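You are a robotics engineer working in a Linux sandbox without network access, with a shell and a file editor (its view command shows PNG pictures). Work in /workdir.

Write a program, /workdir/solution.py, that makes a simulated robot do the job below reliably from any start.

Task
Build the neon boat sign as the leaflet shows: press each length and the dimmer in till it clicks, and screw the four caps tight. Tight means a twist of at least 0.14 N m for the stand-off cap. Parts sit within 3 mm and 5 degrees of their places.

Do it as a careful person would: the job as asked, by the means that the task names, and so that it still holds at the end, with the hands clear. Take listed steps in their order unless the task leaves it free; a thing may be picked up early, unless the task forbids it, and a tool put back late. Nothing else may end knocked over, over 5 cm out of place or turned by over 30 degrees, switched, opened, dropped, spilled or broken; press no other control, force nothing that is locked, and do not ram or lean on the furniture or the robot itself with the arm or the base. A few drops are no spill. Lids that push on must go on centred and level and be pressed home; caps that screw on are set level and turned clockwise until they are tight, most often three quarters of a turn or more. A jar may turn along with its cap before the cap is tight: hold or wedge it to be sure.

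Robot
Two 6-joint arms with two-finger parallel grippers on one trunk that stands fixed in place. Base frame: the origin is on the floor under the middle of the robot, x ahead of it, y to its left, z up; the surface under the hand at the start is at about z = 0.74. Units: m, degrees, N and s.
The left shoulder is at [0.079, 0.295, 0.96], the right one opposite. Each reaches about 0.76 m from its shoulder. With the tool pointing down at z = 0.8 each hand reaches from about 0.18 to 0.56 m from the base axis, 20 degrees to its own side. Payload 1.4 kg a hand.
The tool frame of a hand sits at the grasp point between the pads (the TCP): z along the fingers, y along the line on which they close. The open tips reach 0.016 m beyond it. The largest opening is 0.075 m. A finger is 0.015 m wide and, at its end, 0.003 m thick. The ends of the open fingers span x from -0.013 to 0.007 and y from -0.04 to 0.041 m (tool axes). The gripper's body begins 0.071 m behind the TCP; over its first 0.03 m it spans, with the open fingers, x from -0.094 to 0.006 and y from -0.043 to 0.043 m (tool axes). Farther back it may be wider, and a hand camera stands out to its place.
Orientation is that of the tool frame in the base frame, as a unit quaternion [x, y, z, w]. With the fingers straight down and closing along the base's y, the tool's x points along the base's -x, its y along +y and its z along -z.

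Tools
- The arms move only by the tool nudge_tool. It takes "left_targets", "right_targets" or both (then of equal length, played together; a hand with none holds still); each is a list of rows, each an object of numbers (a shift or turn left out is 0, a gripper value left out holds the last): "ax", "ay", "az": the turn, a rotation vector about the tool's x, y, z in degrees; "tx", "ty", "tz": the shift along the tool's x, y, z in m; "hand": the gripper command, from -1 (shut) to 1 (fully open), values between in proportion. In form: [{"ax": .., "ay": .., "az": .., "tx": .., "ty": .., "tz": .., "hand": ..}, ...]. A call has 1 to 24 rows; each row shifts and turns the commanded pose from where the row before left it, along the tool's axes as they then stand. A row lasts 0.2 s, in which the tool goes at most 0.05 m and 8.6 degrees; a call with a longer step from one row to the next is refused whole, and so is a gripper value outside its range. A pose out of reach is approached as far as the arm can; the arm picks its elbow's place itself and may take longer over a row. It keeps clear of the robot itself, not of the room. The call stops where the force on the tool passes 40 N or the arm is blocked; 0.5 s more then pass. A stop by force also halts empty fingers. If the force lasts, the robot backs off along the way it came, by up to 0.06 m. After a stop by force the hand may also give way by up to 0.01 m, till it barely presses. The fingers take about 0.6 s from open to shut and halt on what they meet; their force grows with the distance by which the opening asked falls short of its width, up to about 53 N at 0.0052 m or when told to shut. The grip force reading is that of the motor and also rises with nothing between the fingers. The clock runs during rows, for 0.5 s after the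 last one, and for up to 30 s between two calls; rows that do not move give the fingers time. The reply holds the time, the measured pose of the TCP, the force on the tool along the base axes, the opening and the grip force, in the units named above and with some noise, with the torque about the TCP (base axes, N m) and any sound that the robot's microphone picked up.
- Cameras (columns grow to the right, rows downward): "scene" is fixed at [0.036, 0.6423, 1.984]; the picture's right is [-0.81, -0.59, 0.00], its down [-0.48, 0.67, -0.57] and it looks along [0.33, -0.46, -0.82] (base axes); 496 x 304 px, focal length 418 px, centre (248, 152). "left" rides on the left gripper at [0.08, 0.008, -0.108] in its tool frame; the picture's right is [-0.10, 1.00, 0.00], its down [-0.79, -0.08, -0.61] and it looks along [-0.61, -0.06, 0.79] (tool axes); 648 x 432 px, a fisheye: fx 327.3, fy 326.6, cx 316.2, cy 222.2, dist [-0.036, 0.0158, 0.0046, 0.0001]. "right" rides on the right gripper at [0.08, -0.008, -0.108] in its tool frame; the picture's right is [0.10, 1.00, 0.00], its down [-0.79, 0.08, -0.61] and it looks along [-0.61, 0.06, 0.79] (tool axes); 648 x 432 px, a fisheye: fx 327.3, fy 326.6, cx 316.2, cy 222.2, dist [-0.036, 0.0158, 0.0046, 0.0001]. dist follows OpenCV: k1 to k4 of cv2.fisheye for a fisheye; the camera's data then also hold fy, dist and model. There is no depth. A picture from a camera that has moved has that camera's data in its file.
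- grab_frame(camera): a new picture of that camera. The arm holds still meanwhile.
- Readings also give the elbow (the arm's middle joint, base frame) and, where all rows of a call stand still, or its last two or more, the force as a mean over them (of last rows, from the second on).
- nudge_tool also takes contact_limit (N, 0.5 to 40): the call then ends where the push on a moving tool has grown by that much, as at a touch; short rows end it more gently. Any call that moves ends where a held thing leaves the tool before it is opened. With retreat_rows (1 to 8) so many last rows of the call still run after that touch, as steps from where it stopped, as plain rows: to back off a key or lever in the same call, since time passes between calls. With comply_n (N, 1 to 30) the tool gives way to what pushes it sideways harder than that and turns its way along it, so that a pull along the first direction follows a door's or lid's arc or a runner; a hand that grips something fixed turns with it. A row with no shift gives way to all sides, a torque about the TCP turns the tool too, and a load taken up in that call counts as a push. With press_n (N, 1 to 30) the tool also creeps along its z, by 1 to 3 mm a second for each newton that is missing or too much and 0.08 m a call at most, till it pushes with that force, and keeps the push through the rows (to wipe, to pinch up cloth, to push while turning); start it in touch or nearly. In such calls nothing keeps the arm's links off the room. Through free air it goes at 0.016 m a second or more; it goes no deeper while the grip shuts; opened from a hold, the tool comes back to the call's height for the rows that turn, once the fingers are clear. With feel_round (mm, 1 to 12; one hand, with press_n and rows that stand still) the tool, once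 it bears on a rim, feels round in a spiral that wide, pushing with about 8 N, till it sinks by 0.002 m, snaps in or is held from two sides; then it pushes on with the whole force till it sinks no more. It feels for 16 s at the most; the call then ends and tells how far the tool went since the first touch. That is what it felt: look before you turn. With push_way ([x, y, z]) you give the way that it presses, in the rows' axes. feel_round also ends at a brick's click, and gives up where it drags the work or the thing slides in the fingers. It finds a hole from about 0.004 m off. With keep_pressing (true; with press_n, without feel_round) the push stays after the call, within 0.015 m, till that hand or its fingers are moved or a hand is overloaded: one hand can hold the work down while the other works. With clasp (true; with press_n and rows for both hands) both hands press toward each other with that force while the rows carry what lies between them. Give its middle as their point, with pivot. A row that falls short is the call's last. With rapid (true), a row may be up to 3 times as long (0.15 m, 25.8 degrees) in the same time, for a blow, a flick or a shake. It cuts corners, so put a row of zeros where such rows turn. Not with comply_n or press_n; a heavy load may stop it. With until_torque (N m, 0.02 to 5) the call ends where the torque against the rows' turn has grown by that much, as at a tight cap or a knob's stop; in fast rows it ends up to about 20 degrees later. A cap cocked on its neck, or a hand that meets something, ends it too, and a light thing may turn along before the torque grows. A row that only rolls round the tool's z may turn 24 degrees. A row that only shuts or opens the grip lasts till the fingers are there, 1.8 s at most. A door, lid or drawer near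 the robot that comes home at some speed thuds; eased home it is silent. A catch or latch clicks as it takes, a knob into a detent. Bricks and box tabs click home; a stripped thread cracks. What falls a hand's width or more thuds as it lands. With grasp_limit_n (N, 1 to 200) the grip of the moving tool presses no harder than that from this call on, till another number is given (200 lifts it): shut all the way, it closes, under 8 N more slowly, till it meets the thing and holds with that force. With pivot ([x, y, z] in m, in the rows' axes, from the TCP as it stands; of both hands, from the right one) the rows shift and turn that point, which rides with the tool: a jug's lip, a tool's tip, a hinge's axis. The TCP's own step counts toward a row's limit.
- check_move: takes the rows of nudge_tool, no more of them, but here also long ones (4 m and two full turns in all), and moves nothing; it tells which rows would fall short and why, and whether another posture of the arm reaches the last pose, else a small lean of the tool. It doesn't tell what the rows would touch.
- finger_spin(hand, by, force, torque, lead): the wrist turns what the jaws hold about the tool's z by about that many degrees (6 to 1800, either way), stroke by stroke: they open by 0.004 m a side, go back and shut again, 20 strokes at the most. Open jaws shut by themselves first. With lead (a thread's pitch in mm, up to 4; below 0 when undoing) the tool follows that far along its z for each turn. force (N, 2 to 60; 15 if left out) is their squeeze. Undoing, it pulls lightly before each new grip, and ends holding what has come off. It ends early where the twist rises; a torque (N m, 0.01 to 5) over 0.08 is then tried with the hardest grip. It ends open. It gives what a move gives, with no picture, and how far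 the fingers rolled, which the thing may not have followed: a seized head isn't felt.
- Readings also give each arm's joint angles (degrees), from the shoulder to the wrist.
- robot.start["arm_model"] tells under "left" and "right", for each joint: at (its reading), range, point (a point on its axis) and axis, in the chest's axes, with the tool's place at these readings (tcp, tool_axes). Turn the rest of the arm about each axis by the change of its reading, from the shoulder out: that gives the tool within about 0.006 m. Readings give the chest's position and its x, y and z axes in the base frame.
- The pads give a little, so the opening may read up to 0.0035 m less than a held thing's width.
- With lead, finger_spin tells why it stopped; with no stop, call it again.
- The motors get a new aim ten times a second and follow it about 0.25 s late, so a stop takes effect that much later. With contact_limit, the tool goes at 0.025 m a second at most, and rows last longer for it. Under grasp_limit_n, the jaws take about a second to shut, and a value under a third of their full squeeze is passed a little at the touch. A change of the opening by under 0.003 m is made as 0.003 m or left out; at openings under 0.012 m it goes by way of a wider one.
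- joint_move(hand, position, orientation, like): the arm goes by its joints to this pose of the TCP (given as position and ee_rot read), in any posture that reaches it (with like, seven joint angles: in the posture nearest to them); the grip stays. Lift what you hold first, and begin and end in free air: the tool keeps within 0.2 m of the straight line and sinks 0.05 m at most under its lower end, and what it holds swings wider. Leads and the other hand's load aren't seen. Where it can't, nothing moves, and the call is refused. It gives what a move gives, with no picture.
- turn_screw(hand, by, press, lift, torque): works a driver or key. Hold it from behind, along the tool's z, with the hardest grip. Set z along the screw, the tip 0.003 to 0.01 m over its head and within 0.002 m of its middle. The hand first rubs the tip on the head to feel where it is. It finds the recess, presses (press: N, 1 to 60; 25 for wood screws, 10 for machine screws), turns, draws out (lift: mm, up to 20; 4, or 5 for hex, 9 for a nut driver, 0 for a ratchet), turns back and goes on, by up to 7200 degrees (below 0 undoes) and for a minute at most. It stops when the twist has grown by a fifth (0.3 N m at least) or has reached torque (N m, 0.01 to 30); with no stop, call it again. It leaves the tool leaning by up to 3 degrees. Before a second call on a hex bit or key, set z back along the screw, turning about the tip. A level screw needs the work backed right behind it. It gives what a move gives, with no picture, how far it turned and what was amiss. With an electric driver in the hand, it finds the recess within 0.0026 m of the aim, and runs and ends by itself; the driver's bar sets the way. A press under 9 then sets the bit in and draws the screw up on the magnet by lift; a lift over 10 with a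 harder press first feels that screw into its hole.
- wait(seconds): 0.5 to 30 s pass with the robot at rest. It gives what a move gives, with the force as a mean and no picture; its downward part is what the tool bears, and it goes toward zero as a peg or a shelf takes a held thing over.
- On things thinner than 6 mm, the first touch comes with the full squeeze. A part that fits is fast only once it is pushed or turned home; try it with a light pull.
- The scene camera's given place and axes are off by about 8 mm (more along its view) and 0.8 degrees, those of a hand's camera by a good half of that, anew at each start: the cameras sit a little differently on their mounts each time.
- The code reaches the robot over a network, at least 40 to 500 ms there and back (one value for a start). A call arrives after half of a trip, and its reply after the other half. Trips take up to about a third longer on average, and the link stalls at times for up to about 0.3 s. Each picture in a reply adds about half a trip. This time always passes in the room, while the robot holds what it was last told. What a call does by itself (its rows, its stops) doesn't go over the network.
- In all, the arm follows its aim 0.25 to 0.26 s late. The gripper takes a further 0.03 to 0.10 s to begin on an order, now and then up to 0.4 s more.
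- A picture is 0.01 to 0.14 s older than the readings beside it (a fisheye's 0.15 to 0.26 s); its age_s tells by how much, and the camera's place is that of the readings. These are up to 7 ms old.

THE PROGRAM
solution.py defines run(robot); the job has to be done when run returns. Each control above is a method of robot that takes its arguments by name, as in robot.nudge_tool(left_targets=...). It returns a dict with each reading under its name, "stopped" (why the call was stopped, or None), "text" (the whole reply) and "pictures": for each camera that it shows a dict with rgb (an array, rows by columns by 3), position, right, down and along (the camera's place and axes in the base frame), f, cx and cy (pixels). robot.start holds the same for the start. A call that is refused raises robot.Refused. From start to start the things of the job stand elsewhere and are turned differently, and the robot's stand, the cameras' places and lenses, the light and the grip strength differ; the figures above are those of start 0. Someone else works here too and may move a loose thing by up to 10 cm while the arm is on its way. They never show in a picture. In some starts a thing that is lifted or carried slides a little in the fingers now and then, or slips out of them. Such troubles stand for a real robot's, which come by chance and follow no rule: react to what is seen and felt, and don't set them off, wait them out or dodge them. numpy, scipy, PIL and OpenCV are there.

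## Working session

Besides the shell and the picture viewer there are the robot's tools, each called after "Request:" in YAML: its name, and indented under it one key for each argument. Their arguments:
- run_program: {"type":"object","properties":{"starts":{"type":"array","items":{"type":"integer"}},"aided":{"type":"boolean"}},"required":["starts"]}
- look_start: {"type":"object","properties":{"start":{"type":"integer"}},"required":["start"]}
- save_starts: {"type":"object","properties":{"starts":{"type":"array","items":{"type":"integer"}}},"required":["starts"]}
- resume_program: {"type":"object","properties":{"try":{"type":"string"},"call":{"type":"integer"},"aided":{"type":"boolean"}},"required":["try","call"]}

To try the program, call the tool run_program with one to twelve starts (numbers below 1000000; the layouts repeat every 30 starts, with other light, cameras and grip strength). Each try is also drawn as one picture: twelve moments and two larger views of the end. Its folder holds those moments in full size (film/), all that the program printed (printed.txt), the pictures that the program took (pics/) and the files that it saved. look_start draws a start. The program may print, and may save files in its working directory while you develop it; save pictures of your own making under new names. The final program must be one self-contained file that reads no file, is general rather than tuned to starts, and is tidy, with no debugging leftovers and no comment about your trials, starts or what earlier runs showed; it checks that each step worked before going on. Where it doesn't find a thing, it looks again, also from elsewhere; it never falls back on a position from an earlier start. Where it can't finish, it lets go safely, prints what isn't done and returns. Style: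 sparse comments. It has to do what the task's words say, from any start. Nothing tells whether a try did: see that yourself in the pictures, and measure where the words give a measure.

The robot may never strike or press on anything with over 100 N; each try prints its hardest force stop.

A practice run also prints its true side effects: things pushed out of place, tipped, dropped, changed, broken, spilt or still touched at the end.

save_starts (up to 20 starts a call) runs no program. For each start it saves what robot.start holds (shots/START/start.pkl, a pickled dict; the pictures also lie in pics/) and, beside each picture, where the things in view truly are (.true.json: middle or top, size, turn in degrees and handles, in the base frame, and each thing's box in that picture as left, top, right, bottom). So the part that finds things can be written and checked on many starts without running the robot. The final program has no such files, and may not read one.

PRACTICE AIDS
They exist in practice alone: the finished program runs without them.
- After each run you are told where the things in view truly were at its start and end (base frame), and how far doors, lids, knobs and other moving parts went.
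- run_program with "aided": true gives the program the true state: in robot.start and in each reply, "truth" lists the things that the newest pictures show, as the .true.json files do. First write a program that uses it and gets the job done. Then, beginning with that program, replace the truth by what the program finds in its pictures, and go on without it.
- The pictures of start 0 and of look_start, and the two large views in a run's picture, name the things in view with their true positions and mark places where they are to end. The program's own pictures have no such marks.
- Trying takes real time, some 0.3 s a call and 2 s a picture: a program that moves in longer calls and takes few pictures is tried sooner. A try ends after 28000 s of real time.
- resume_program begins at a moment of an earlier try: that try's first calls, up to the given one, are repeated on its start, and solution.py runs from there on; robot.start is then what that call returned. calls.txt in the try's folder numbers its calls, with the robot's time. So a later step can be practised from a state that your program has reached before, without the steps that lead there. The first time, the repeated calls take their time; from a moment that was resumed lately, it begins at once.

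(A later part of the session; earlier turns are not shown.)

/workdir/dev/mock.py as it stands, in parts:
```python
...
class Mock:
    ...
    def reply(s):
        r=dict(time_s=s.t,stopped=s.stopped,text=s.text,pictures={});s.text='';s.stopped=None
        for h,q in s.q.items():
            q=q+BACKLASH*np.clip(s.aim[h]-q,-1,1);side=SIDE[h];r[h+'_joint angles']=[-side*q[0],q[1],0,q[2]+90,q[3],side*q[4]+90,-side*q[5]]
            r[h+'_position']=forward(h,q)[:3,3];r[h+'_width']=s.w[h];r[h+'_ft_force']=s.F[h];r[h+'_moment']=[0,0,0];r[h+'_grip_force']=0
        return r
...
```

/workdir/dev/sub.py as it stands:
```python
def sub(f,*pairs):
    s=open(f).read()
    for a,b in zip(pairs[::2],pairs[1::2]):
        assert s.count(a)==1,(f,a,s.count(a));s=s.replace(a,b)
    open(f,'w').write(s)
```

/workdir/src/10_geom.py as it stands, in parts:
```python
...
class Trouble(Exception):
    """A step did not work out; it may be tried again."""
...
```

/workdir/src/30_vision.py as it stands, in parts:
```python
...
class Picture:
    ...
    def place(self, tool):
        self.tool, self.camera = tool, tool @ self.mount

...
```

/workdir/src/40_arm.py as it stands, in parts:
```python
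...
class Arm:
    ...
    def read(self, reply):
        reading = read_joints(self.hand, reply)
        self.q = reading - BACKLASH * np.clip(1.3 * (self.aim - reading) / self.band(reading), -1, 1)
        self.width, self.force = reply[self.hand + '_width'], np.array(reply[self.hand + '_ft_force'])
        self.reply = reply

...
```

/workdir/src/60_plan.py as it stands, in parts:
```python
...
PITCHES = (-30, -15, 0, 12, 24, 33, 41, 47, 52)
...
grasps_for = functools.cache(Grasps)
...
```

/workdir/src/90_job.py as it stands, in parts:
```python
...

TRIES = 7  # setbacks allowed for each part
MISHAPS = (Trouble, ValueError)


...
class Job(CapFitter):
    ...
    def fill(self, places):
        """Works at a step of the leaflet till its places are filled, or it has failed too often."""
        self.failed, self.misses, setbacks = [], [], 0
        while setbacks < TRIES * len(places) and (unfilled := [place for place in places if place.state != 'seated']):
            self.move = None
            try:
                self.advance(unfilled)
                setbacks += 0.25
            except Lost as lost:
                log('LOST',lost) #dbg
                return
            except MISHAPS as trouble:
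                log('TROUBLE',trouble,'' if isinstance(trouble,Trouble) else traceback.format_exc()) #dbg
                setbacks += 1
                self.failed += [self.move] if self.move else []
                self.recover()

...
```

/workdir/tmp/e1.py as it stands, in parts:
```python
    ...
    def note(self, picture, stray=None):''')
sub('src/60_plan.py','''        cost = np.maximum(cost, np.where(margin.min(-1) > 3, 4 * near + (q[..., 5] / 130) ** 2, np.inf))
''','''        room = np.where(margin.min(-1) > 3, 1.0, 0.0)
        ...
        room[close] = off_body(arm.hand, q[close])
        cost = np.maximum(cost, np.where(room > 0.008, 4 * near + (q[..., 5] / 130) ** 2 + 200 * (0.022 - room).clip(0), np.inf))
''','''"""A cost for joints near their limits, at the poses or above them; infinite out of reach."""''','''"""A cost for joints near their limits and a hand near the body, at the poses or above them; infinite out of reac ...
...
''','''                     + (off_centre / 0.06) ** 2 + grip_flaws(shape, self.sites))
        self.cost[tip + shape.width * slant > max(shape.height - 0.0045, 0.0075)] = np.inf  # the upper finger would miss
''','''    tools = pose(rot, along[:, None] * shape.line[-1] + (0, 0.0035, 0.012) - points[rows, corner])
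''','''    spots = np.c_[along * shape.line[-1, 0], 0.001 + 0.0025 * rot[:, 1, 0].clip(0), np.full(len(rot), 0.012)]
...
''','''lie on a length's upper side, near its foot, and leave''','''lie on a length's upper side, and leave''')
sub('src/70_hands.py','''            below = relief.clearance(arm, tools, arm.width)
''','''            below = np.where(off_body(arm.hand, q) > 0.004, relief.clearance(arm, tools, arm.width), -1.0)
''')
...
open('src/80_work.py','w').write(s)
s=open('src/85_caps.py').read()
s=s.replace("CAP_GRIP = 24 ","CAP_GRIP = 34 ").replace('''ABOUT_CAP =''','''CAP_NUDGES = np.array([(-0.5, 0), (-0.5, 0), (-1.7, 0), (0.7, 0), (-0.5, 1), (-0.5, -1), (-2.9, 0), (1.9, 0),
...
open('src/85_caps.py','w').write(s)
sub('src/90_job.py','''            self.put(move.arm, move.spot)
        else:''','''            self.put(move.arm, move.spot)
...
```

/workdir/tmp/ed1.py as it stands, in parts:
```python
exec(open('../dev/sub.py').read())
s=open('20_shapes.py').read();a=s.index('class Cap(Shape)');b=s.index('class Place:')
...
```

```bash
cd /workdir; cat dev/sub.py tmp/p2.py; cp -r src tmp/src_019; python3 - <<'E'
exec(open('dev/sub.py').read())
sub('src/60_plan.py',"""        self.cost[tip + shape.width * slant > max(shape.height - 0.0045, 0.0075)] = np.inf  # the upper finger would miss
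""","""        too_high = tip + shape.width * slant > max(shape.height - 0.0045, 0.0075)  # for the upper finger
        self.cost[too_high] += np.inf if shape.name == 'cap' else 3
""","np.where(room > 0.008, 4 * near","np.where(room > 0, 4 * near")
sub('src/70_hands.py',"off_body(arm.hand, q) > 0.004","off_body(arm.hand, q) > 0")
E
(OMP_NUM_THREADS=1 python3 dev/plantest.py $(seq 0 14) > tmp/pa.txt 2>&1 &  OMP_NUM_THREADS=1 python3 dev/plantest.py $(seq 15 29) > tmp/pb.txt 2>&1; wait); cat tmp/pa.txt tmp/pb.txt
```

```text
def sub(f,*pairs):
    s=open(f).read()
    for a,b in zip(pairs[::2],pairs[1::2]):
        assert s.count(a)==1,(f,a,s.count(a));s=s.replace(a,b)
    open(f,'w').write(s)
exec(open('/workdir/dev/plantest.py').read().split("if __name__")[0])
for s,name in ((8,'mast'),(17,'deck line'),(22,'pennant'),(28,'mast'),(26,'dimmer'),(16,'cap')):
    bench,arms=setup(s)
    for place in bench.places:
        th=min([t for t in bench.things if t.shape.upright is place.shape],key=lambda t:norm(t.pose[:3,3]-(bench.board@place.seat)[:3,3]))
        if place.shape.name==name and (name!='cap' or Planner(bench,arms,th,place).best() is None): break
        bench.things.remove(th);place.state='seated'
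    print(s,name,th.pose[:2,3].round(3),'yaw %.0f'%yaw_of(th.pose),'side' if th.shape is not place.shape else 'up','off board %.3f'%bench.off_board(apply(th.pose,th.shape.points)).min(),'board',bench.board[:2,3])
    g=grasps_for(th.shape,True);tools=th.pose@g.tools;relief=Relief(bench)
    for arm in arms:
        ok=np.isfinite(g.cost);room=1
        for lift in(0,HOVER):
            q=arm.sagged_joints(shifted(tools,lift*UP));ok&=np.nan_to_num(np.minimum(q-arm.low,arm.high-q),nan=-1).min(-1)>3;room=np.minimum(room,off_body(arm.hand,q))
        c=clearances(relief,arm,tools,g.opening,ok);good=ok&(c>.0005)
        print('  ',arm.hand,'reach',ok.sum(),'clear',good.sum(),'best body room',np.sort(room[good])[::-1][:5].round(3),'best clearance',np.sort(c[ok&(room>.008)])[::-1][:3].round(4))
0 28 14s wave:r0 wave:rM>r1 hull:l0 deck:lR>l1 mast:l1 penn:lM>lR>r4/10 jib:l1 main:l3 hori:rR>r0 sun:rM>r1 long:lR>l1 shor:lR>l1 gull:r3s gull:r5s dimm:l1 cap:r0:142 cap:r2:67 cap:r0:142 cap:rM>l1:97
1 29 14s wave:r0 wave:r0 hull:lM9>l1 deck:lR>l1 mast:lR>r0 penn:lM>rR>r2 jib:r1 main:r1 hori:rR>r0 sun:rM>r1 long:lR>l0 shor:lR>l1 gull:r3s gull:rM>r3s dimm:r2 cap:r0:82 cap:r1:142 cap:r1:135 cap:r0:15
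2 26 18s wave:r0 wave:r0 hull:lM>l0 deck:lR>lM>l0 mast:l0 penn:lR>l3 jib:l1 main:l2 hori:rR>r0 sun:r2 long:lR>l1 shor:lR>l1 gull:r3s gull:r3s dimm:l1 cap:r0:142 cap:r0:142 cap:r0:142 cap:r1:97
3 28 24s wave:r5 wave:r0 hull:lM>l0 deck:lR>l0 mast:r0 penn:lR>lM>r1 jib:l4 main:r1 hori:rR>r0 sun:r1 long:lR>lM>r1 shor:lR>lM>r1 gull:r3s gull:r3s dimm:l1 cap:r0:142 cap:r0:142 cap:r0:127 cap:r1:142
4 25 18s wave:r0 wave:r0 hull:l0 deck:lR>l1 mast:l1 penn:lR>l7/16 jib:l2 main:l3 hori:rR>r0 sun:r3 long:lR>l2 shor:lR>l2 gull:r3s gull:r2 dimm:l1 cap:r0:142 cap:r0:105 cap:r1:142 cap:rM>l1:90
5 29 25s wave:r0 wave:rM>r0 hull:lM>l0 deck:lR>l0 mast:l1 penn:lR>l4 jib:lM>r1 main:l1 hori:rR>r0 sun:r4 long:lM>lR>l1 shor:lR>l1 gull:r3s gull:rM>r3s dimm:l2 cap:r2:22 cap:r1:112 cap:r1:90 cap:r1:82
6 26 20s wave:r1 wave:r1 hull:l1 deck:rR>r0 mast:lR>l0 penn:lR>l3 jib:l2 main:l2 hori:rR>r0 sun:r3 long:lR>l1 shor:lR>l1 gull:r3s gull:r3s dimm:l0 cap:r0:142 cap:r1:75 cap:r0:127 cap:rM>l0:142
7 27 22s wave:r0 wave:r1 hull:l0 deck:rR>r0 mast:lR>l0 penn:lR>l7/16 jib:l1 main:l3 hori:rR>r1 sun:r1 long:lR>l4 shor:lR>l1 gull:rM>r3s gull:r4s dimm:l1 cap:r0:142 cap:r0:90 cap:r0:142 cap:rM>l1:90
8 29 31s wave:r2 wave:r1 hull:lM>l0 deck:lM>lR>l0 mast:rM10>rR>r0 penn:lR>l5/5 jib:l1 main:r1 hori:rR>r0 sun:r1 long:lR>l1 shor:lR>r1 gull:r3s gull:rM9>r3s dimm:l1 cap:r0:142 cap:r0:142 cap:r0:142 cap:r2:15
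9 28 26s wave:r4 wave:r0 hull:lM>l1 deck:rM>rR>r0 mast:lR>l0 penn:rM>rR>r1 jib:l1 main:l1 hori:rR>r1 sun:r1 long:lR>l0 shor:lR>l1 gull:r3s gull:r4s dimm:l1 cap:r0:127 cap:r1:142 cap:r1:90 cap:r1:52
10 27 16s wave:r0 wave:rM>r1 hull:r0 deck:lR>l0 mast:r0 penn:lR>lM>r4/5 jib:l1 main:lM>r1 hori:rR>r1 sun:r1 long:lR>l5s shor:lR>r3 gull:r5s gull:r3s dimm:l1 cap:r0:142 cap:r1:135 cap:r1:142 cap:r1:67
11 27 12s wave:l0 wave:r1 hull:l0 deck:lR>l2 mast:lR>l1 penn:lR>l10/23 jib:l4 main:l4 hori:rR>r0 sun:r1 long:rR>r0 shor:lR>l1 gull:r5s gull:rM>r3s dimm:l1 cap:r1:142 cap:r1:82 cap:r1:67 cap:rM>l1:52
12 26 13s wave:r1 wave:r1 hull:l1 deck:rR>l0 mast:l0 penn:lR>l6s/10 jib:l1 main:l1 hori:rR>r1 sun:r1 long:lR>l0 shor:lR>l1 gull:rM>r3s gull:r3s dimm:l1 cap:r1:142 cap:r0:90 cap:r1:52 cap:rM>l0:105
13 26 14s wave:r1 wave:r1 hull:l1 deck:l0 mast:l1 penn:lR>lM>r4/10 jib:lM>l1 main:l3 hori:r1 sun:r1 long:lR>l1 shor:lR>r1 gull:rM>r3s gull:r3s dimm:l1 cap:r0:142 cap:r1:127 cap:r1:142 cap:rM>l1:97
14 27 18s wave:rM11>r0 wave:r0 hull:l4 deck:lR>l0 mast:r0 penn:lR>l3 jib:l3 main:lM>r1 hori:rR>r1 sun:r1 long:lR>lM>l1 shor:lR>r2 gull:r5s gull:r3s dimm:l1 cap:r0:142 cap:r0:142 cap:r1:105 cap:r1:82
15 26 17s wave:r0 wave:rM>r0 hull:l1 deck:l0 mast:r0 penn:lR>l2 jib:l2 main:r1 hori:rR>r1 sun:rM14>r1 long:lR>l1 shor:lR>l2 gull:r4s gull:r3 dimm:lM>l1 cap:r0:142 cap:r0:142 cap:r0:142 cap:r0:105
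16 29 19s wave:r1 wave:r1 hull:r0 deck:l1 mast:lR>l3/5 penn:lR>r6/16 jib:lM>r1 main:l4 hori:rR>r1 sun:rM>r1 long:lR>lM>r1 shor:lR>lM>r1 gull:r4s gull:rM>r3s dimm:l1 cap:r0:142 cap:NONE cap:r0:142 cap:r1:75
17 29 17s wave:r1 wave:r1 hull:l0 deck:lM17>lR>l0 mast:l1 penn:lR>l7/16 jib:lM>l1 main:l2 hori:rR>rM>r0 sun:r2 long:lR>l2 shor:lR>l1 gull:rM>r3s gull:r3s dimm:l1 cap:r0:142 cap:r1:105 cap:r0:135 cap:rM>l1:90
18 26 15s wave:r3 wave:r1 hull:l1 deck:lR>l0 mast:lR>l0 penn:lR>l1 jib:lM>l1 main:l1 hori:rR>r1 sun:r1 long:lR>l1 shor:lR>l1 gull:r3s gull:r3s dimm:l1 cap:r0:142 cap:r1:142 cap:r0:135 cap:r2:7
19 29 31s wave:r1 wave:r0 hull:l1 deck:lR>l0 mast:r1 penn:lR>lM>r3/10 jib:l1 main:r1 hori:rM13>rR>r1 sun:r1 long:lR>lM>r1 shor:lR>lM>r1 gull:r3s gull:rM>r3s dimm:l1 cap:r0:142 cap:r0:120 cap:r1:142 cap:r1:45
20 31 28s wave:r1 wave:r1 hull:lM>r1 deck:lR>lM>r1 mast:lR>r0 penn:lR>l1 jib:lM>r1 main:lM>r1 hori:rR>r0 sun:rM11>l1 long:lR>r1 shor:lR>l3/5 gull:r3 gull:r3 dimm:lM>r1 cap:r0:75 cap:r0:135 cap:r0:142 cap:r2:7
21 27 25s wave:r1 wave:r0 hull:lM>l0 deck:lR>l3 mast:l0 penn:lR>l1 jib:l1 main:l1 hori:rR>r0 sun:r1 long:lR>l0 shor:lR>l1 gull:rM>l3s gull:r3s dimm:l1 cap:r0:142 cap:r0:142 cap:r2:45 cap:rM>l0:142
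22 29 25s wave:r1 wave:r1 hull:r1 deck:r1 mast:lR>lM>r0 penn:lM17>lR>r5/10 jib:lM>l2 main:r2 hori:rR>r2 sun:r1 long:lR>lM>r1 shor:lR>lM>r1 gull:r5s gull:r3s dimm:l2 cap:r0:142 cap:r0:75 cap:r0:142 cap:r1:52
23 27 24s wave:rM>r0 wave:r1 hull:l1 deck:l1 mast:lR>l0 penn:lR>lM>l1 jib:l1 main:l1 hori:rR>r0 sun:r1 long:lR>l0 shor:lR>l1 gull:r3s gull:r6s dimm:lM>l0 cap:r1:112 cap:r0:142 cap:r0:105 cap:r1:45
24 29 26s wave:rM>r0 wave:r1 hull:l0 deck:lR>l0 mast:lR>r0 penn:lR>l3 jib:lM>l1 main:r1 hori:rR>r0 sun:r1 long:lR>l1 shor:lR>lM>r1 gull:rM>r3s gull:r4s dimm:l1 cap:r0:142 cap:r0:142 cap:r0:120 cap:r1:22
25 26 15s wave:l0 wave:r1 hull:l1 deck:l0 mast:l0 penn:lR>l2 jib:lM>l1 main:l2 hori:rR>r0 sun:r1 long:lR>l1 shor:lR>l1 gull:rM>r3s gull:r3s dimm:l1 cap:r0:142 cap:r1:82 cap:r0:135 cap:rM>l0:142
26 27 18s wave:l0 wave:r1 hull:l0 deck:lR>l1 mast:lR>l1 penn:rR>r5/16 jib:lM>l1 main:l3 hori:rR>r5 sun:r1 long:lR>lM13>r1 shor:lR>l2 gull:r6s gull:r3s dimm:NONE cap:r1:142 cap:r1:135 cap:r0:142 cap:r3:0
27 28 17s wave:rM>r0 wave:r1 hull:lM>l0 deck:lR>l0 mast:l1 penn:lR>lM>r1 jib:l1 main:r2 hori:rR>r0 sun:r1 long:lR>l2 shor:lR>l1 gull:r3s gull:rM>r3s dimm:l1 cap:r0:142 cap:r0:142 cap:r0:142 cap:r1:67
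28 28 14s wave:r1 wave:r4s hull:lM>l1 deck:lR>l1 mast:rM18>rR>r0 penn:lR>l1 jib:lM>l1 main:l1 hori:rR>r1 sun:r3 long:lR>l0 shor:lR>l1 gull:r3s gull:r5s dimm:l4 cap:r1:52 cap:r0:97 cap:r1:82 cap:r1:37
29 27 11s wave:r1 wave:r1 hull:l1 deck:lR>l0 mast:lM>lR>l0 penn:lR>l6/16 jib:l2 main:l3 hori:rR>r1 sun:r1 long:lR>l0 shor:lR>l1 gull:r3s gull:r3s dimm:l1 cap:r0:142 cap:r0:120 cap:r0:120 cap:rM>l0:112
```

```bash
cd /workdir; grep -n "tips" tmp/src_018/60_plan.py; grep -n "zip(PITCHES" tmp/src_018/85_caps.py; cat src/30_vision.py
```

```text
21:        tips = (0.0025, 0.0058) if shape.name != 'cap' and shape.radius < 0.04 else (0.0025,)
22:        site, about, pitch, roll, skew, tip = grid(range(len(sites)), (0, 180), PITCHES, rolls, skews, tips).T
56:    """Poses in which the shut fingertips lie on a length's upper side, near its foot, and leave it room to roll."""
69:    """Poses in which the fingertips stand about the origin; open ones stand on the x axis."""
23:        for arm, (pitch, hold) in itertools.product(self.arms.values(), zip(PITCHES, grasps_for(place.shape).tools)):
# ---------------------------------------------------------------- pictures

TABLE_RGB = np.array([76.0, 130.0, 102.0])
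COLOURS = {  # hue from, to; saturation from, to; least brightness
    'table': (136, 168, 0.27, 0.54, 35), 'red': (-14, 15, 0.48, 1, 65), 'orange': (16, 41, 0.55, 1, 115),
    'yellow': (43, 72, 0.42, 1, 100), 'green': (105, 141, 0.54, 1, 65), 'blue': (196, 225, 0.58, 1, 85),
    'purple': (255, 298, 0.35, 1, 75), 'pink': (310, 348, 0.22, 0.75, 100), 'white': (0, 360, 0, 0.22, 135),
    'grey': (0, 360, 0, 0.2, 72), 'floor': (195, 235, 0.25, 0.7, 45)}


def sample(image, at):
    at = np.asarray(at, np.float32)
    return cv2.remap(image, at[..., 0], at[..., 1], cv2.INTER_LINEAR)


def disc(radius):
    return cv2.getStructuringElement(cv2.MORPH_ELLIPSE, (2 * radius + 1,) * 2)


def table_gain(rgb, otherwise):
    """Channel gains that give the green table top its usual colour."""
    pixels = rgb[:340:3, ::3].reshape(-1, 3).astype(float)
    r, g, b = pixels.T
    green = (g > 1.35 * r) & (g < 2.2 * r) & (g > 1.1 * b) & (g < 1.55 * b) & (g > 60)
    return TABLE_RGB / np.median(pixels[green], 0) if green.sum() > 600 else otherwise


class Picture:
    def __init__(self, shot, gain, mount, opening):
        self.focal, self.centre = np.array([shot['f'], shot['fy']]), np.array([shot['cx'], shot['cy']])
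        self.dist, self.opening, self.masks = shot['dist'], opening, {}
        self.rgb = cv2.GaussianBlur(shot['rgb'].astype(np.float32), (0, 0), 0.7) * gain.astype(np.float32)
        self.hsv = cv2.cvtColor(self.rgb, cv2.COLOR_RGB2HSV)
        self.camera = self.tool = None
        self.set_mount(mount)

    def set_mount(self, mount):
        self.mount = mount
        clear = np.zeros(self.rgb.shape[:2], np.uint8)
        cv2.circle(clear, tuple(int(c) for c in self.centre), int(1.07 * self.focal[0]), 1, -1)
        slides = grid((0.008, -0.05), np.linspace(-0.062, 0.062, 5), (-0.052, -0.09))
        solids = [slides] + [finger(FINGER_RINGS[i:i + 2].reshape(-1, 3), side, self.opening)
                             for side in (1, -1) for i in range(3)]
        for solid in solids:
            cv2.fillConvexPoly(clear, cv2.convexHull(self.project(apply(inv(mount), solid)).astype(np.int32)), 0)
        self.clear = cv2.erode(clear, disc(4), borderValue=0).astype(np.float32)

    def place(self, tool):
        self.tool, self.camera = tool, tool @ self.mount

    def project(self, points):
        off = np.maximum(norm(points[..., :2]), 1e-9)
        angle = np.minimum(np.arctan2(off, points[..., 2]), 1.5)
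        bent = angle * np.polyval([*self.dist[::-1], 1], angle ** 2)
        return points[..., :2] * (bent / off)[..., None] * self.focal + self.centre

    def mask(self, colour, shade=0.0):
        """One where the picture has this colour, and the given value where it has it in shade."""
        hue, saturation, value = np.moveaxis(self.hsv, -1, 0)
        if colour == 'steel':  # it takes on the light and the colours around it
            return np.float32(((0.35 - saturation) / 0.15).clip(0, 1) * np.minimum((value - 35) / 70, (235 - value) / 45).clip(0, 1))
        if (colour, shade) not in self.masks:
            low, high, pale, strong, dim = COLOURS[colour]
            tinted = ((hue - low) % 360 <= high - low) & (saturation >= pale) & (saturation <= strong)
            self.masks[colour, shade] = np.float32(tinted * np.maximum(value >= dim, shade * (value >= 0.56 * dim)))
        return self.masks[colour, shade]

    def pixels(self, frame, points):
        return self.project(apply(inv(self.camera) @ frame, points))


def plane_points(half, step, z=0.0):
    x, y = (np.arange(-h, h + step / 2, step) for h in half)
    return np.stack(np.broadcast_arrays(x, y[:, None], z), -1)


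# ---------------------------------------------------------------- fitting models to edges

def profiles(picture, to_camera, points, across, reach):
    """Pixel rows across the given points, in half-pixel steps, and a pixel's size at each."""
    at, across = apply(to_camera, points), across @ to_camera[:3, :3].T
    size = norm(at) / picture.focal[0]
    steps = np.arange(-2 * reach, 2 * reach + 1) / 2
    return picture.project(at[:, None] + (across * size[:, None])[:, None] * steps[:, None]), size, steps


def summit(strength, choice, steps):
    rows, best = np.arange(len(choice)), choice.argmax(1).clip(2, len(steps) - 3)
    a, b, c = (strength[rows, best + d] for d in (-2, 0, 2))
    return steps[best] + np.clip(0.5 * (a - c) / np.minimum(a - 2 * b + c, -1e-6), -0.75, 0.75), choice[rows, best]


def measure_edges(picture, to_camera, points, across, reach, inside, clear):
    """Finds, across each point, where a mask ends. Gives offsets (px), pixel sizes, found and visible."""
    at, size, steps = profiles(picture, to_camera, points, across, reach + 3)
    rgb, member, free = sample(picture.rgb, at), sample(inside, at), sample(clear, at)
    strength, steps = norm(rgb[:, 6:-2] - rgb[:, 2:-6]), steps[4:-4]
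    gate = (member[:, :-8] - member[:, 8:]).clip(0) * free[:, :-8] * free[:, 8:]
    offset, score = summit(strength, np.minimum(strength, 30 + strength / 4) * gate * (1 - 0.3 * (steps / reach) ** 2), steps)
    return offset, size, score > 10, free[:, len(steps) // 2:len(steps) // 2 + 9].min(1) > 0.5


def measure_lines(picture, to_camera, points, across, reach, widths, clear):
    """The same for thin light lines of the given apparent widths."""
    at, size, steps = profiles(picture, to_camera, points, across, reach + 14)
    grey, free = sample(picture.rgb, at).min(-1), sample(clear, at)
    half = np.clip(np.rint(widths / size), 2, 11).astype(int)[:, None]
    rows, columns = np.arange(len(points))[:, None], np.arange(24, len(steps) - 24)
    left, right = grey[rows, columns - 2 * half], grey[rows, columns + 2 * half]
    strength = sum(grey[rows, columns + k * (half // 2)] for k in (-1, 0, 1)) / 3 - (left + right) / 2
    gate = (abs(left - right) < 0.5 * strength) * free[rows, columns - 2 * half] * free[rows, columns + 2 * half]
    offset, score = summit(strength, np.minimum(strength, 20 + strength / 4) * gate, steps[columns])
    visible = (free[:, len(steps) // 2] > 0.5) & (widths / size > 1.2)
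    return offset, size, (score > 11) & visible, visible


class Fit:
    """Refines a pose on measured edges. The guess is trusted as far as the spreads (m, degrees) about the pivot say.
    Glare may move all edges outward alike, by about the swell (px)."""

    def __init__(self, measure, guess, spreads, reaches, pivot=(0, 0, 0), start=None, swell=0.001):
        prior = np.diag(1 / np.r_[spreads[:3], np.radians(spreads[3:]), swell] ** 2)
        about = pose(None, pivot)
        self.pose = guess if start is None else start
        for reach in reaches:
            points, across, offset, size, found, visible, trust = (np.concatenate(c) for c in zip(*measure(self.pose, reach)))
            jac = (np.c_[across, np.cross(points - pivot, across), size] / size[:, None])[found]
            away, step = np.r_[untwist(inv(guess @ about) @ self.pose @ about), 0], np.zeros(7)
            for scale in (reach, reach / 2, reach / 4, reach / 4):
                weight = trust[found] / (1 + ((offset[found] - jac @ step) / scale) ** 2) ** 2
                information = jac.T @ (jac * weight[:, None])
                step = np.linalg.solve(information + prior, jac.T @ (weight * offset[found]) - prior @ away)
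            self.pose = self.pose @ about @ twist(step[:6]) @ inv(about)
        miss = np.full(len(offset), 9.0)
        miss[found] = abs(offset[found] - jac @ step)
        self.count, self.visible = int((miss < 1.2).sum()), int((visible | found).sum())
        self.share = self.count / max(self.visible, 1)
        self.misfit = np.mean(np.minimum(miss[visible | found], 2) ** 2) if self.visible else 4.0
        self.information, self.covariance = information[:6, :6], np.linalg.inv(information + prior)[:6, :6]
        self.swell=step[6] #dbg
        self.surprise = (away + step) @ prior @ (away + step)


def outline_in(picture, frame, shape):
    eye = apply(inv(frame), picture.camera[:3, 3])
    if shape.name == 'cap' and not is_raised(frame):  # its side mirrors the table, so only its top stands out
        rim = shape.rings[-1]
        return rim, unit(np.cross(np.cross(UP, rim), eye - rim)), np.zeros(len(rim))
    return shape.outline(eye)


def shape_edges(picture, frame, shape, reach, clear=None, trust=1.0):
    to_camera = inv(picture.camera) @ frame
    points, across, _ = outline_in(picture, frame, shape)
    clear = picture.clear if clear is None else clear
    shade = 0.45 if is_raised(frame) else 0.7
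    found = measure_edges(picture, to_camera, points, across, reach, picture.mask(shape.colour, shade), clear)
    return points, across, *found, np.full(len(points), trust)


def fit_shape(pictures, shape, guess, spreads, reaches, pivot=(0, 0, 0), start=None):
    return Fit(lambda frame, reach: [shape_edges(p, frame, shape, reach) for p in pictures],
               guess, spreads, reaches, pivot, start, 0.5)


def fit_mount(hand, pictures):
    """Finds the camera's true place on the hand from the outline of the fingers."""
    def outline(picture):
        points, across = [], []
        for corners, side in zip(FINGER_CORNERS, (SIDE[hand], -SIDE[hand])):
            c = finger(corners, side, picture.opening)
            for a, b, count, ends in ((0, 1, 2, 0.3), (1, 2, 7, 0.1), (2, 3, 10, 0.12), (5, 4, 14, 0.08)):
                at = c[a] + np.linspace(ends, 1 - ends, count)[:, None] * (c[b] - c[a])
                points.append(at)
                across.append(side * unit(np.cross(c[b] - c[a], at - eye)))
        return np.concatenate(points), np.concatenate(across)

    def backdrop(picture):
        return picture.mask('table') + picture.mask('floor') * (picture.hsv[..., 2] > 80)

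    def measure(to_camera, reach):
        for p, (points, across) in zip(pictures, outlines):
            found = measure_edges(p, to_camera, points, across, reach, 1 - backdrop(p), np.ones_like(p.clear))
            yield points, across, *found, np.ones(len(points))

    eye, nominal = MOUNT[hand][:3, 3], inv(MOUNT[hand])
    outlines = [outline(p) for p in pictures]
    sideways = np.arange(-10.5, 11, 1.5)
    shifts, score = grid(sideways, sideways, np.arange(-24, 25, 3)) @ nominal[:3, :3] * MM, 0
    for p, (points, across) in zip(pictures, outlines):
        outer, inner = (sample(backdrop(p), p.project(apply(nominal, points + side * across + shifts[:, None])))
                        for side in (MM, -MM))
        score = score + (outer - inner).sum(1)
    fit = Fit(measure, nominal, (0.006,) * 3 + (0.35,) * 3, (6, 4, 3, 3), eye,
              nominal @ pose(None, shifts[score.argmax()]))
    log('mount',hand,fit.count,fit.share,np.sqrt(np.diag(fit.covariance))*S6,untwist(fit.pose@MOUNT[hand])*S6) #dbg
    return inv(fit.pose) if fit.count > 80 else None


# ---------------------------------------------------------------- seeing the board

def printed_lines(places):
    lines = [apply(p.seat, p.shape.line[1:-1]) * (1, 1, 0) for p in places if p.state == 'empty' and p.shape.width < 0.013]
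    lines = [resample(line, 0.005) for line in lines] or [np.zeros((2, 3))]
    return np.concatenate(lines), np.concatenate([tangents(line) for line in lines])


def board_rim():
    t = np.linspace(-0.95, 0.95, 30)
    sides = [(np.c_[t, t * 0 + s], (0, s, 0)) for s in (1, -1)] + [(np.c_[t * 0 + s, t], (s, 0, 0)) for s in (1, -1)]
    points = np.concatenate([at * (BOARD_HALF - 0.0005) for at, _ in sides])
    return np.c_[points, np.zeros(len(points))], np.repeat([out for _, out in sides], len(t), 0).astype(float)


def covered(picture, solids):
    """The picture's clear pixels, less those behind the given (pose, shape) pairs."""
    clear = picture.clear.astype(np.uint8)
    for frame, shape in solids:
        rings = picture.pixels(frame, shape.rings).astype(np.int32)
        for pair in zip(rings, rings[1:]):
            cv2.fillConvexPoly(clear, cv2.convexHull(np.concatenate(pair)), 0)
    return cv2.erode(clear, disc(2)).astype(np.float32)


def fit_board(picture, places, guess, spreads, reaches, held=(), start=None):
    lines, along = printed_lines(places)
    rim, outward = board_rim()
    solids = [(p.seat, p.shape) for p in places if p.state == 'seated' and p.shape.width < 0.013]
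    solids += [(p.seat, STUD) for p in places if p.state == 'empty' and p.shape.name == 'cap']
    clear = covered(picture, held)
    bare = covered(picture, [*held, *[(guess @ p.seat, p.shape) for p in places if p.state != 'empty']])

    def measure(frame, reach):
        to_camera = inv(picture.camera) @ frame
        eye = inv(to_camera)[:3, 3]
        across = unit(np.cross(along, lines - eye))
        widths = 0.003 * abs(np.sum(across * np.cross(UP, along), 1))
        yield lines, across, *measure_lines(picture, to_camera, lines, across, reach, widths, bare), np.full(len(lines), 2.0)
        far = np.sum((eye - rim) * outward, 1) < 0
        across = unit(np.cross(np.cross(UP, outward), eye - rim))[far]
        found = measure_edges(picture, to_camera, rim[far], across, reach, 1 - picture.mask('table'), bare)
        yield rim[far], across, *found, np.full(far.sum(), 0.4)
        for seat, shape in solids:
            points, across, *found = shape_edges(picture, frame @ seat, shape, reach, clear, 1.0 if shape is STUD else 0.4)
            yield apply(seat, points), across @ seat[:3, :3].T, *found

    return Fit(measure, guess, spreads, reaches, apply(inv(guess), picture.tool[:3, 3]), start)


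def best_match(image, anchors, patterns, weights):
    """Lays each pattern of weighted points (in cells) at each anchor; gives the best score and anchor of each."""
    flat = np.array([1, image.shape[1]])
    anchors, patterns = np.rint(anchors).astype(int), np.rint(patterns).astype(int)
    scores = np.array([image.take((anchors @ flat)[:, None] + p, mode='clip') @ np.float32(weights) for p in patterns @ flat])
    return scores.max(1), anchors[scores.argmax(1)]


def spun(points, yaws):
    return apply(pose(turn(2, np.asarray(yaws, float))), points)[..., :2]


def align_board(picture, places, guess):
    """Slides, turns and scales the pattern of lines and parts till it lies on the picture."""
    step, half = 0.002, np.array([0.28, 0.24])
    at = picture.pixels(guess, plane_points(half, step))
    light = cv2.morphologyEx(sample(picture.hsv[..., 2], at), cv2.MORPH_TOPHAT, disc(5))
    image = cv2.GaussianBlur(np.minimum(light, 30) * sample(picture.clear, at), (0, 0), 1.3)
    points = np.concatenate([apply(p.seat, p.shape.line[::2]) for p in places])
    scales, yaws = grid(np.arange(0.88, 1.13, 0.04), np.arange(-6, 7, 2)).T
    scores, cells = best_match(image, half / step + grid(*[np.arange(-24, 25, 2)] * 2),
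                               spun(points, yaws) * scales[:, None, None] / step, np.ones(len(points)))
    best, eye = scores.argmax(), apply(inv(guess), picture.camera[:3, 3])
    return guess @ pose(turn(2, yaws[best]), eye + (np.r_[cells[best] * step - half, 0] - eye) / scales[best])


def find_board_near(picture, places, guesses):
    fits = [fit_board(picture, places, align_board(picture, places, g), (0.03,) * 3 + (5,) * 3, (10, 8, 6, 4, 3, 3))
            for g in guesses]
    best = max(fits, key=lambda f: f.count)
    return best if best.count > 90 and best.share > 0.6 else None


def search_board(picture, places):
    """Looks for the board anywhere on the table; gives its fit or None."""
    step, half, middle = 0.012, np.array([0.48, 0.66]), flat_pose(0.45, 0, BOARD_Z, 0)
    at = picture.pixels(middle, plane_points(half, step))
    dark = ((picture.hsv[..., 2] < 85) & (picture.mask('table') + picture.mask('floor') == 0)).astype(np.float32)
    image = sample(cv2.blur((dark - picture.mask('table')) * picture.clear, (7, 7)), at)
    points, yaws = plane_points((0.21, 0.165), 0.03).reshape(-1, 3), np.arange(0, 180, 5)
    outside = (abs(points[:, :2]) - BOARD_HALF).max(1)
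    scores, cells = best_match(image, grid(np.arange(20, 61), np.arange(20, 91)), spun(points, yaws) / step,
                               -np.sign(outside.round(3)))
    crosswise = abs((yaws - yaws[scores.argmax()]) % 180 - 90) < 45
    for best in (scores.argmax(), np.where(crosswise, scores, -np.inf).argmax()):
        fit = find_board_near(picture, places, [middle @ flat_pose(*cells[best] * step - half, 0, yaws[best] + about)
                                                for about in (0, 180)])
        if fit:
            return fit
    return None


# ---------------------------------------------------------------- seeing the parts

TABLE = flat_pose(0.5, 0, TABLE_Z, 0)
TABLE_HALF, CELL = (0.42, 0.84), 0.003
STRAY_Z = BOARD_Z + 0.007
WIDE = (16, 10, 6, 4, 3)


class Thing:
    """A loose part: from how far away it was seen, and the places that it has been found not to fit."""

    def __init__(self, shape, frame, distance=0.6, misfits=()):
        self.shape, self.pose, self.distance = shape, settled(frame), distance
        self.foot_known, self.misfits = False, list(misfits)


def is_raised(frame):
    return frame[2, 3] > TABLE_Z + 0.012


def settled(frame):
    return frame if is_raised(frame) else flat_pose(*frame[:2, 3], TABLE_Z, yaw_of(frame))


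@functools.cache
def pattern(shape):
    """Points on a part (weight 1) and around it (negative), from the middle of its line, for a number of yaws."""
    points = plane_points((shape.radius + 0.012,) * 2, 0.002).reshape(-1, 3)
    away = norm(points[:, None] - shape.line).min(1) - shape.width / 2
    if shape.width > 0.025:
        away = np.maximum(away, abs(points[:, 0]) - shape.line[-1, 0])
    inside, around = points[away < -0.001][::5], points[abs(away - 0.009) < 0.002][::5]
    anchor = shape.line[len(shape.line) // 2]
    yaws = np.arange(0, 1 if len(shape.line) == 1 else 360 // len(shape.turns), 7.5)
    return (yaws, spun(anchor[None], yaws)[:, 0], spun(np.r_[inside, around] - anchor, yaws) / CELL,
            np.r_[np.ones(len(inside)), np.full(len(around), -0.5)])


def fit_resting(picture, shape, guess, reaches=(8, 5, 3, 3)):
    """Fits a loose part in each way that it may rest: on its foot, or, if straight, on either side."""
    shape, height = shape.upright, 0.001 + 0.007 * norm(guess[:3, 3] - picture.camera[:3, 3])
    spreads = (0.02, 0.02, 0.006, 8, 8, 20) if is_raised(guess) else (0.02, 0.02, height, 0.3, 0.3, 20)
    ways = [(shape, guess)]
    if shape.on_side:
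        ways += [(shape.on_side, guess @ pose(turn(2, half))) for half in (0, 180)]
    return [(s, fit_shape([picture], s, g, spreads, reaches)) for s, g in ways]


def likeliest(ways):
    return min(ways, key=lambda way: way[1].misfit)


def shows_crease(picture, shape, frame):
    """Whether a length on its side has the sharp edge of its foot where this pose puts it."""
    to_camera, edge = inv(picture.camera) @ frame, shape.line[1:-1] + (0, 0.0075, 0.012)
    across = unit(np.cross(inv(to_camera)[:3, 3] - edge, (1, 0, 0)))
    light = np.median(sample(picture.rgb.sum(-1), profiles(picture, to_camera, edge, across, 3)[0]), 0)
    log('  crease %.2f'%np.log(light[:-6] / light[6:]).max()) #dbg
    return (light[:-6] / light[6:]).max() > 1.25


def top_view(picture, height):
    """Where the cells of the table top lie in the picture, and which of them it shows well."""
    points = apply(shifted(TABLE, height * UP), plane_points(TABLE_HALF, CELL))
    at = picture.pixels(np.eye(4), points)
    rays = picture.camera[:3, 3] - points
    distance = norm(rays)
    return at, sample(picture.clear, at) * (distance < 0.6) * (rays[..., 2] > 0.4 * distance)


def tint(shape):
    return 'grey' if shape.colour in ('white', 'steel') else shape.colour


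def find_parts(picture, shapes, skip, level=TABLE_Z):
    """The parts that the picture shows whole at this level, outside the cells to be skipped."""
    at, clear = top_view(picture, level - TABLE_Z + 0.008)
    things = []
    for colour in sorted({tint(s) for s in shapes}):
        kinds = [s for s in shapes if tint(s) == colour]
        member = sample(picture.mask(colour), at) * clear * ~skip
        table = sample(picture.mask('table') if level == TABLE_Z else 1 - picture.mask(colour), at) * clear
        image = np.float32(member - table)
        blobs = cv2.morphologyEx(np.uint8(member > 0.5), cv2.MORPH_OPEN, np.ones((2, 2), np.uint8))
        count, labels, boxes, _ = cv2.connectedComponentsWithStats(blobs)
        for label in range(1, count):
            x, y, w, h, area = boxes[label]
            if area > 1500 or table[max(y - 3, 0):y + h + 3, max(x - 3, 0):x + w + 3].sum() < 2 * (w + h):
                continue
            blob = cv2.dilate(np.uint8(labels[y:y + h, x:x + w] == label), disc(1))
            cells = np.argwhere(blob)[:, ::-1] + (x, y)
            for _ in range(3):
                thing = (image[cells[:, 1], cells[:, 0]] > 0.5).sum() > 20 and match_blob(picture, kinds, image, cells, level)
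                if not thing:
                    break
                things.append(thing)
                line = apply(inv(TABLE) @ thing.pose, thing.shape.line)[:, :2]
                cells = cells[norm(cells[:, None] * CELL - TABLE_HALF - line).min(1) > thing.shape.width / 2 + 0.012]
    return things


def match_blob(picture, kinds, image, cells, level):
    """Explains a blob, or a piece of it, by the kind of part that fits best."""
    matches = []
    for shape in kinds:
        yaws, anchors, points, weights = pattern(shape)
        scores, at = best_match(image, cells[::1 + len(cells) // 150], points, weights)
        best = scores.argmax()
        if scores[best] > 0.55 * abs(weights).sum():
            x, y = TABLE[:2, 3] + at[best] * CELL - TABLE_HALF - anchors[best]
            matches.append((scores[best], shape, flat_pose(x, y, level, yaws[best])))
    for _, shape, guess in sorted(matches, key=lambda m: -m[0])[:2]:
        shape, fit = likeliest(fit_resting(picture, shape, guess))
        if abs(fit.pose[2, 3] - level) < (0.016 if is_raised(guess) else 0.009) and is_whole(picture, shape, fit.pose):
            return Thing(shape, fit.pose, norm(fit.pose[:3, 3] - picture.camera[:3, 3]))
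    return None


def is_whole(picture, shape, frame):
    """Whether the part's outline shows all round; on the open table, at both its ends too."""
    _, _, offset, _, found, _, _ = shape_edges(picture, frame, shape, 3)
    good, end = found & (abs(offset) < 1.5), outline_in(picture, frame, shape)[2]
    if is_raised(frame):
        return good.mean() > 0.6
    return good.mean() > (0.87 if shape.name == 'cap' else 0.7) and all(good[end == e].sum() >= 0.55 * (end == e).sum() for e in (1, 2))


def coverage(picture, shape, frame):
    """Along a part at this pose: how many points the picture shows, and how many of them in the part's colour."""
    points = shape.rings[-1] * (0.6, 0.6, 1) if shape.name == 'cap' else shape.line + 0.013 * UP
    at = picture.pixels(frame, points[None])
    clear = sample(picture.clear, at) > 0.9
    return np.array([clear.sum(), (sample(picture.mask(tint(shape)), at)[clear] > 0.5).sum()])
```

```bash
cd /workdir; python3 - <<'E'
exec(open('dev/sub.py').read())
sub('src/85_caps.py',"zip(PITCHES, grasps_for(place.shape).tools))","zip(PITCHES, grasps_for(place.shape).tools[::2]))")
sub('src/90_job.py',"TRIES = 7  # setbacks allowed for each part\n","TRIES = 7  # setbacks allowed for each part\nMOST_TIME = 5500  # s\n",
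"""            self.move = None
            try:
""","""            if max(arm.reply['time_s'] for arm in self.arms.values()) > MOST_TIME:
                raise Trouble('the time is up')
            self.move = None
            try:
""")
E
cat dev/x10.py; cat dev/mock.py | head -80; cat dev/brief.sh
```

```text
class Enough(Exception): pass
_adv=Job.advance
def advance(job,places):
    if job.robot.time>job.limit or open('log.txt').read().count('TROUBLE')>8: raise Enough
    if job.only_roll and all(t.shape is t.shape.upright for t in job.bench.things if t.shape.upright is places[0].shape): raise Lost('rolled')
    checkpoint(job,'c%d'%job.robot.count)
    _adv(job,places)
Job.advance=advance
def probe(job,arm,board,place,tools,opening):
    job.probes+=1
    for force,steps in ((24,9),(200,9))[:job.probes]:
        arm.settle(board@tools[0],ABOUT_CAP,1,3);arm.grip(0,grasp_limit_n=force);start=arm.tool;axis=board@place.seat;arm.sound=''
        log('  PROBE',force,arm.reply[arm.hand+'_grip_force'],arm.width)
        q0=arm.q;way=np.sign(arm.joints(axis@pose(turn(2,-10))@inv(axis)@start)-q0)
        for k in range(1,steps+1):
            try: arm.send([arm.joints(axis@pose(turn(2,-1.5*k))@inv(axis)@start)+arm.lead(q0,way)]*2)
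            except Trouble as t: log('   stop',t);break
            log('   cmd %.1f got %.1f'%(1.5*k,-yaw_of(arm.tool@inv(start))),'M',arm.reply[arm.hand+'_moment'],'F',arm.force,'crack' in arm.sound)
        arm.grip(opening);b=job.sight(arm,board);log('  after probe',cap_height(job,b,place),'board yaw %.2f'%(yaw_of(b)-yaw_of(board)));board=b
@guarded
def run(robot):
    key=round(robot.start['left_position'][0],4);log('key',key)
    robot=Spy(robot);job=Job(robot);job.survey();checkpoint(job,'survey');job.limit=640;job.probes=0
    log([(t.shape.name,t.pose[:2,3].round(3).tolist()) for t in job.bench.things])
    G=groups(job)
    studs=sorted(G[-1],key=lambda p:(job.bench.board@p.seat)[0,3]+.1*(job.bench.board@p.seat)[1,3])
    try:
        job.only_roll=True
        for i in (10,9,4,2,3,7):
            if job.robot.time<190: job.fill(G[i])
        job.only_roll=False
        job.fill(studs[3:]);job.fill(studs[1:2]);job.fill(studs[2:3])
    except Enough: pass
# crude stand-in for the robot: play-operator joints, flat-shaded pictures, height-only contact.  usage: mock.py START [troubles]
import os,sys,time as _t
exec(open('/workdir/dev/plantest.py').read().split("if __name__")[0])
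RGB=dict(red=(200,40,40),orange=(240,140,30),yellow=(235,220,60),green=(40,200,60),blue=(30,110,230),purple=(140,60,200),pink=(240,130,190),white=(230,230,230),grey=(130,130,132),steel=(150,150,152))
class Mock:
    class Refused(Exception): pass
    def __init__(s,start,trouble=0):
        s.start=pickle.load(open(f'/workdir/shots/{start%40}/start.pkl','rb'));s.t=0;s.rng=np.random.default_rng(start);s.trouble=trouble
        b,_=setup(start%40);s.board=b.board;s.things=b.things;s.places=b.places
        s.q={h:read_joints(h,s.start) for h in SIDE};s.aim={h:v.copy() for h,v in s.q.items()};s.w={h:.075 for h in SIDE};s.F={h:np.zeros(3) for h in SIDE}
        s.err={h:ERROR_MEAN+ERROR_SPREAD*s.rng.normal(size=18)*.6 for h in SIDE};s.held={};s.text='';s.fixed=[];s.rays={};s.stopped=None;s.turned={}
        s.tex=np.full((1080,1440,3),45,np.uint8)
        for p in s.places[:14]: cv2.polylines(s.tex,[np.int32((apply(p.seat,p.shape.line)[:,:2]+BOARD_HALF)*4000*16)],False,(150,150,150),11,cv2.LINE_AA,4)
    def tool(s,h,q=None):
        q=s.q[h] if q is None else q;return true_tool(h,s.err[h],q+sag(h,q))
    def reply(s):
        r=dict(time_s=s.t,stopped=s.stopped,text=s.text,pictures={});s.text='';s.stopped=None
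        for h,q in s.q.items():
            q=q+BACKLASH*np.clip(s.aim[h]-q,-1,1);side=SIDE[h];r[h+'_joint angles']=[-side*q[0],q[1],0,q[2]+90,q[3],side*q[4]+90,-side*q[5]]
            r[h+'_position']=forward(h,q)[:3,3];r[h+'_width']=s.w[h];r[h+'_ft_force']=s.F[h];r[h+'_moment']=[0,0,0];r[h+'_grip_force']=0
        return r
    def seat_of(s,t,frame):
        for p in s.places:
            if p.shape is t.shape:
                for a in p.shape.turns if t.shape.name!='cap' else [yaw_of(inv(s.board@p.seat)@frame)]:
                    f=s.board@p.seat@pose(turn(2,a))
                    if norm((apply(frame,t.shape.line)-apply(f,t.shape.line))[:,:2]).max()<.0028: return f
    def floor(s,pts): return np.where((abs(apply(inv(s.board),pts)[:,:2])-BOARD_HALF).max(1)<0,BOARD_Z,TABLE_Z)
    def gap(s,h,q):
        T=s.tool(h,q);pts=apply(T,fingers(s.w[h])[::3]);g=(pts[:,2]-s.floor(pts)).min();s.on=None
        for t in s.things:
            if t is s.held.get(h,[0])[0]:
                f=T@s.held[h][1];pts=apply(f,t.shape.points[::3]);fl=s.floor(pts);seat=s.seat_of(t,f)
                if fl.max()>.75 and seat is not None: e=apply(f,t.shape.line)[:,2].mean()-BOARD_Z-.003
                else: e=(pts[:,2]-fl-.0085*(fl>.75)).min()
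                if e<g: g=e;s.on=(t,seat)
            elif s.w[h]<.004 and t.shape is not t.shape.upright:
                tip=apply(inv(t.pose)@T,(0,0,.016))
                if abs(tip[0])<t.shape.line[-1,0] and .012<tip[1]<.025 and tip[2]<.011: t.shape=t.shape.upright;t.pose=t.pose@pose(None,(0,.012,0))
            elif s.w[h]<.004 and t.pose[2,3]>.76:
                tip=apply(T,(0,0,.016))
                if norm((apply(t.pose,t.shape.line)-tip)[:,:2]).min()<.006: g=tip[2]-t.pose[2,3]-.015;s.on=(t,s.seat_of(t,t.pose))
        return g
    def go(s,h,aim):
        assert np.isfinite(aim).all(),'row out of reach'
        lag=(aim+s.aim[h])/2;s.aim[h]=aim;b=np.array([.5,.1+.15*abs(weight_torque(h,s.q[h])[1]),1.15,1.15,1.1,.85])+s.rng.normal(size=6)*.05;q=np.clip(s.q[h],lag-BIAS-b,lag-BIAS+b);s.F[h]=np.zeros(3)
        if not getattr(s,'free',0) and s.tool(h,q)[2,3]<.9 and s.gap(h,q)<-1e-5 and s.gap(h,q)<s.gap(h,s.q[h]):
            J=jacobian(h,s.q[h])[:3];tau=(s.q[h]-q)*STIFFNESS;s.F[h]=np.linalg.lstsq(J.T,tau,rcond=None)[0];F=s.F[h];lo,hi=s.q[h],q
            for _ in range(6):
                mid=(lo+hi)/2
                if s.gap(h,mid)<0: hi=mid
                else: lo=mid
            q=lo;s.gap(h,hi)
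            if s.on and s.on[1] is not None and F[2]>20 and s.on[0] not in s.fixed and s.on[0].shape.name!='cap': s.fixed.append(s.on[0]);s.text+='heard: snap'
        s.q[h]=q
        if h in s.held:
            t=s.held[h][0];t.pose=s.tool(h)@s.held[h][1]
            if t.pose[2,3]>.8 and s.rng.random()<.004*s.trouble: print('  [slips out]',t.shape.name,s.t);s.drop(h);s.w[h]=0
            elif t.pose[2,3]>.8 and s.rng.random()<.01*s.trouble: print('  [slides]',t.shape.name,s.t);s.held[h]=(t,twist(np.array([.003,0,.002,0,.1,0])*s.rng.normal(size=6))@s.held[h][1])
    def drop(s,h):
        t=s.held.pop(h)[0];seat=s.seat_of(t,t.pose)
        if seat is not None and t.pose[2,3]<BOARD_Z+.011: t.pose=seat;return
        f=t.pose@(np.eye(4) if t.shape is t.shape.upright else pose(turn(0,90),(0,.0075,.006)));up=t.shape.upright;z=s.floor(f[None,:3,3])[0];z+=.0085*(z>.75)
        if f[2,2]>.75 or not up.on_side: t.shape=up;t.pose=flat_pose(*f[:2,3],z,yaw_of(f))
        else: t.shape=up.on_side;t.pose=flat_pose(*apply(f,(0,0,.0075))[:2],z,yaw_of(f)+180*(f[2,1]<0))
    def hand(s,h,v):
        w=.0375*(v+1)
        if h in s.held:
            if w>s.held[h][0].shape.width: s.drop(h);s.w[h]=w
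            return
        T=s.tool(h)
        for t in s.things:
            p=apply(inv(T)@t.pose,t.shape.line+.007*UP);near=(abs(p[:,0])<.012)&(abs(p[:,1])<s.w[h]/2-t.shape.width/2+.002)&(p[:,2]<.0225)&(p[:,2]>-.005)
            if w<t.shape.width and near.any() and t not in s.fixed:
                s.held[h]=(t,shifted(inv(T)@t.pose,(0,-p[near,1].mean(),0)));s.w[h]=t.shape.width-.0003;return
        s.w[h]=w
    def nudge_tool(s,**k):
        for h in SIDE:
            rows=k.get(h+'_targets',[]);assert len(rows)<=24
            for r in rows:
for f in "$@"; do echo -n "$f: "; grep -E "MOVE|TROUBLE|PRESSED|  off |Error|TWIN|SLID|push" $f/log.txt | sed 's/long gleam/lgleam/;s/short gleam/sgleam/;s/deck line/deck/' | awk '/MOVE/{printf "; %s %s%s%s",$2,substr($3,1,1),$5,($6=="seat"?"":($6=="roll"?"R":"M"));next}/  off /{printf ".";next}/ push /{f=$2;next}/TWIN/{printf "T";next}/SLID/{printf "~";next}/PRESSED/{printf ($3=="True"?" OK%s":" NOSNAP%s"),f;next}{printf " [%s]",$0}'; echo; done
```

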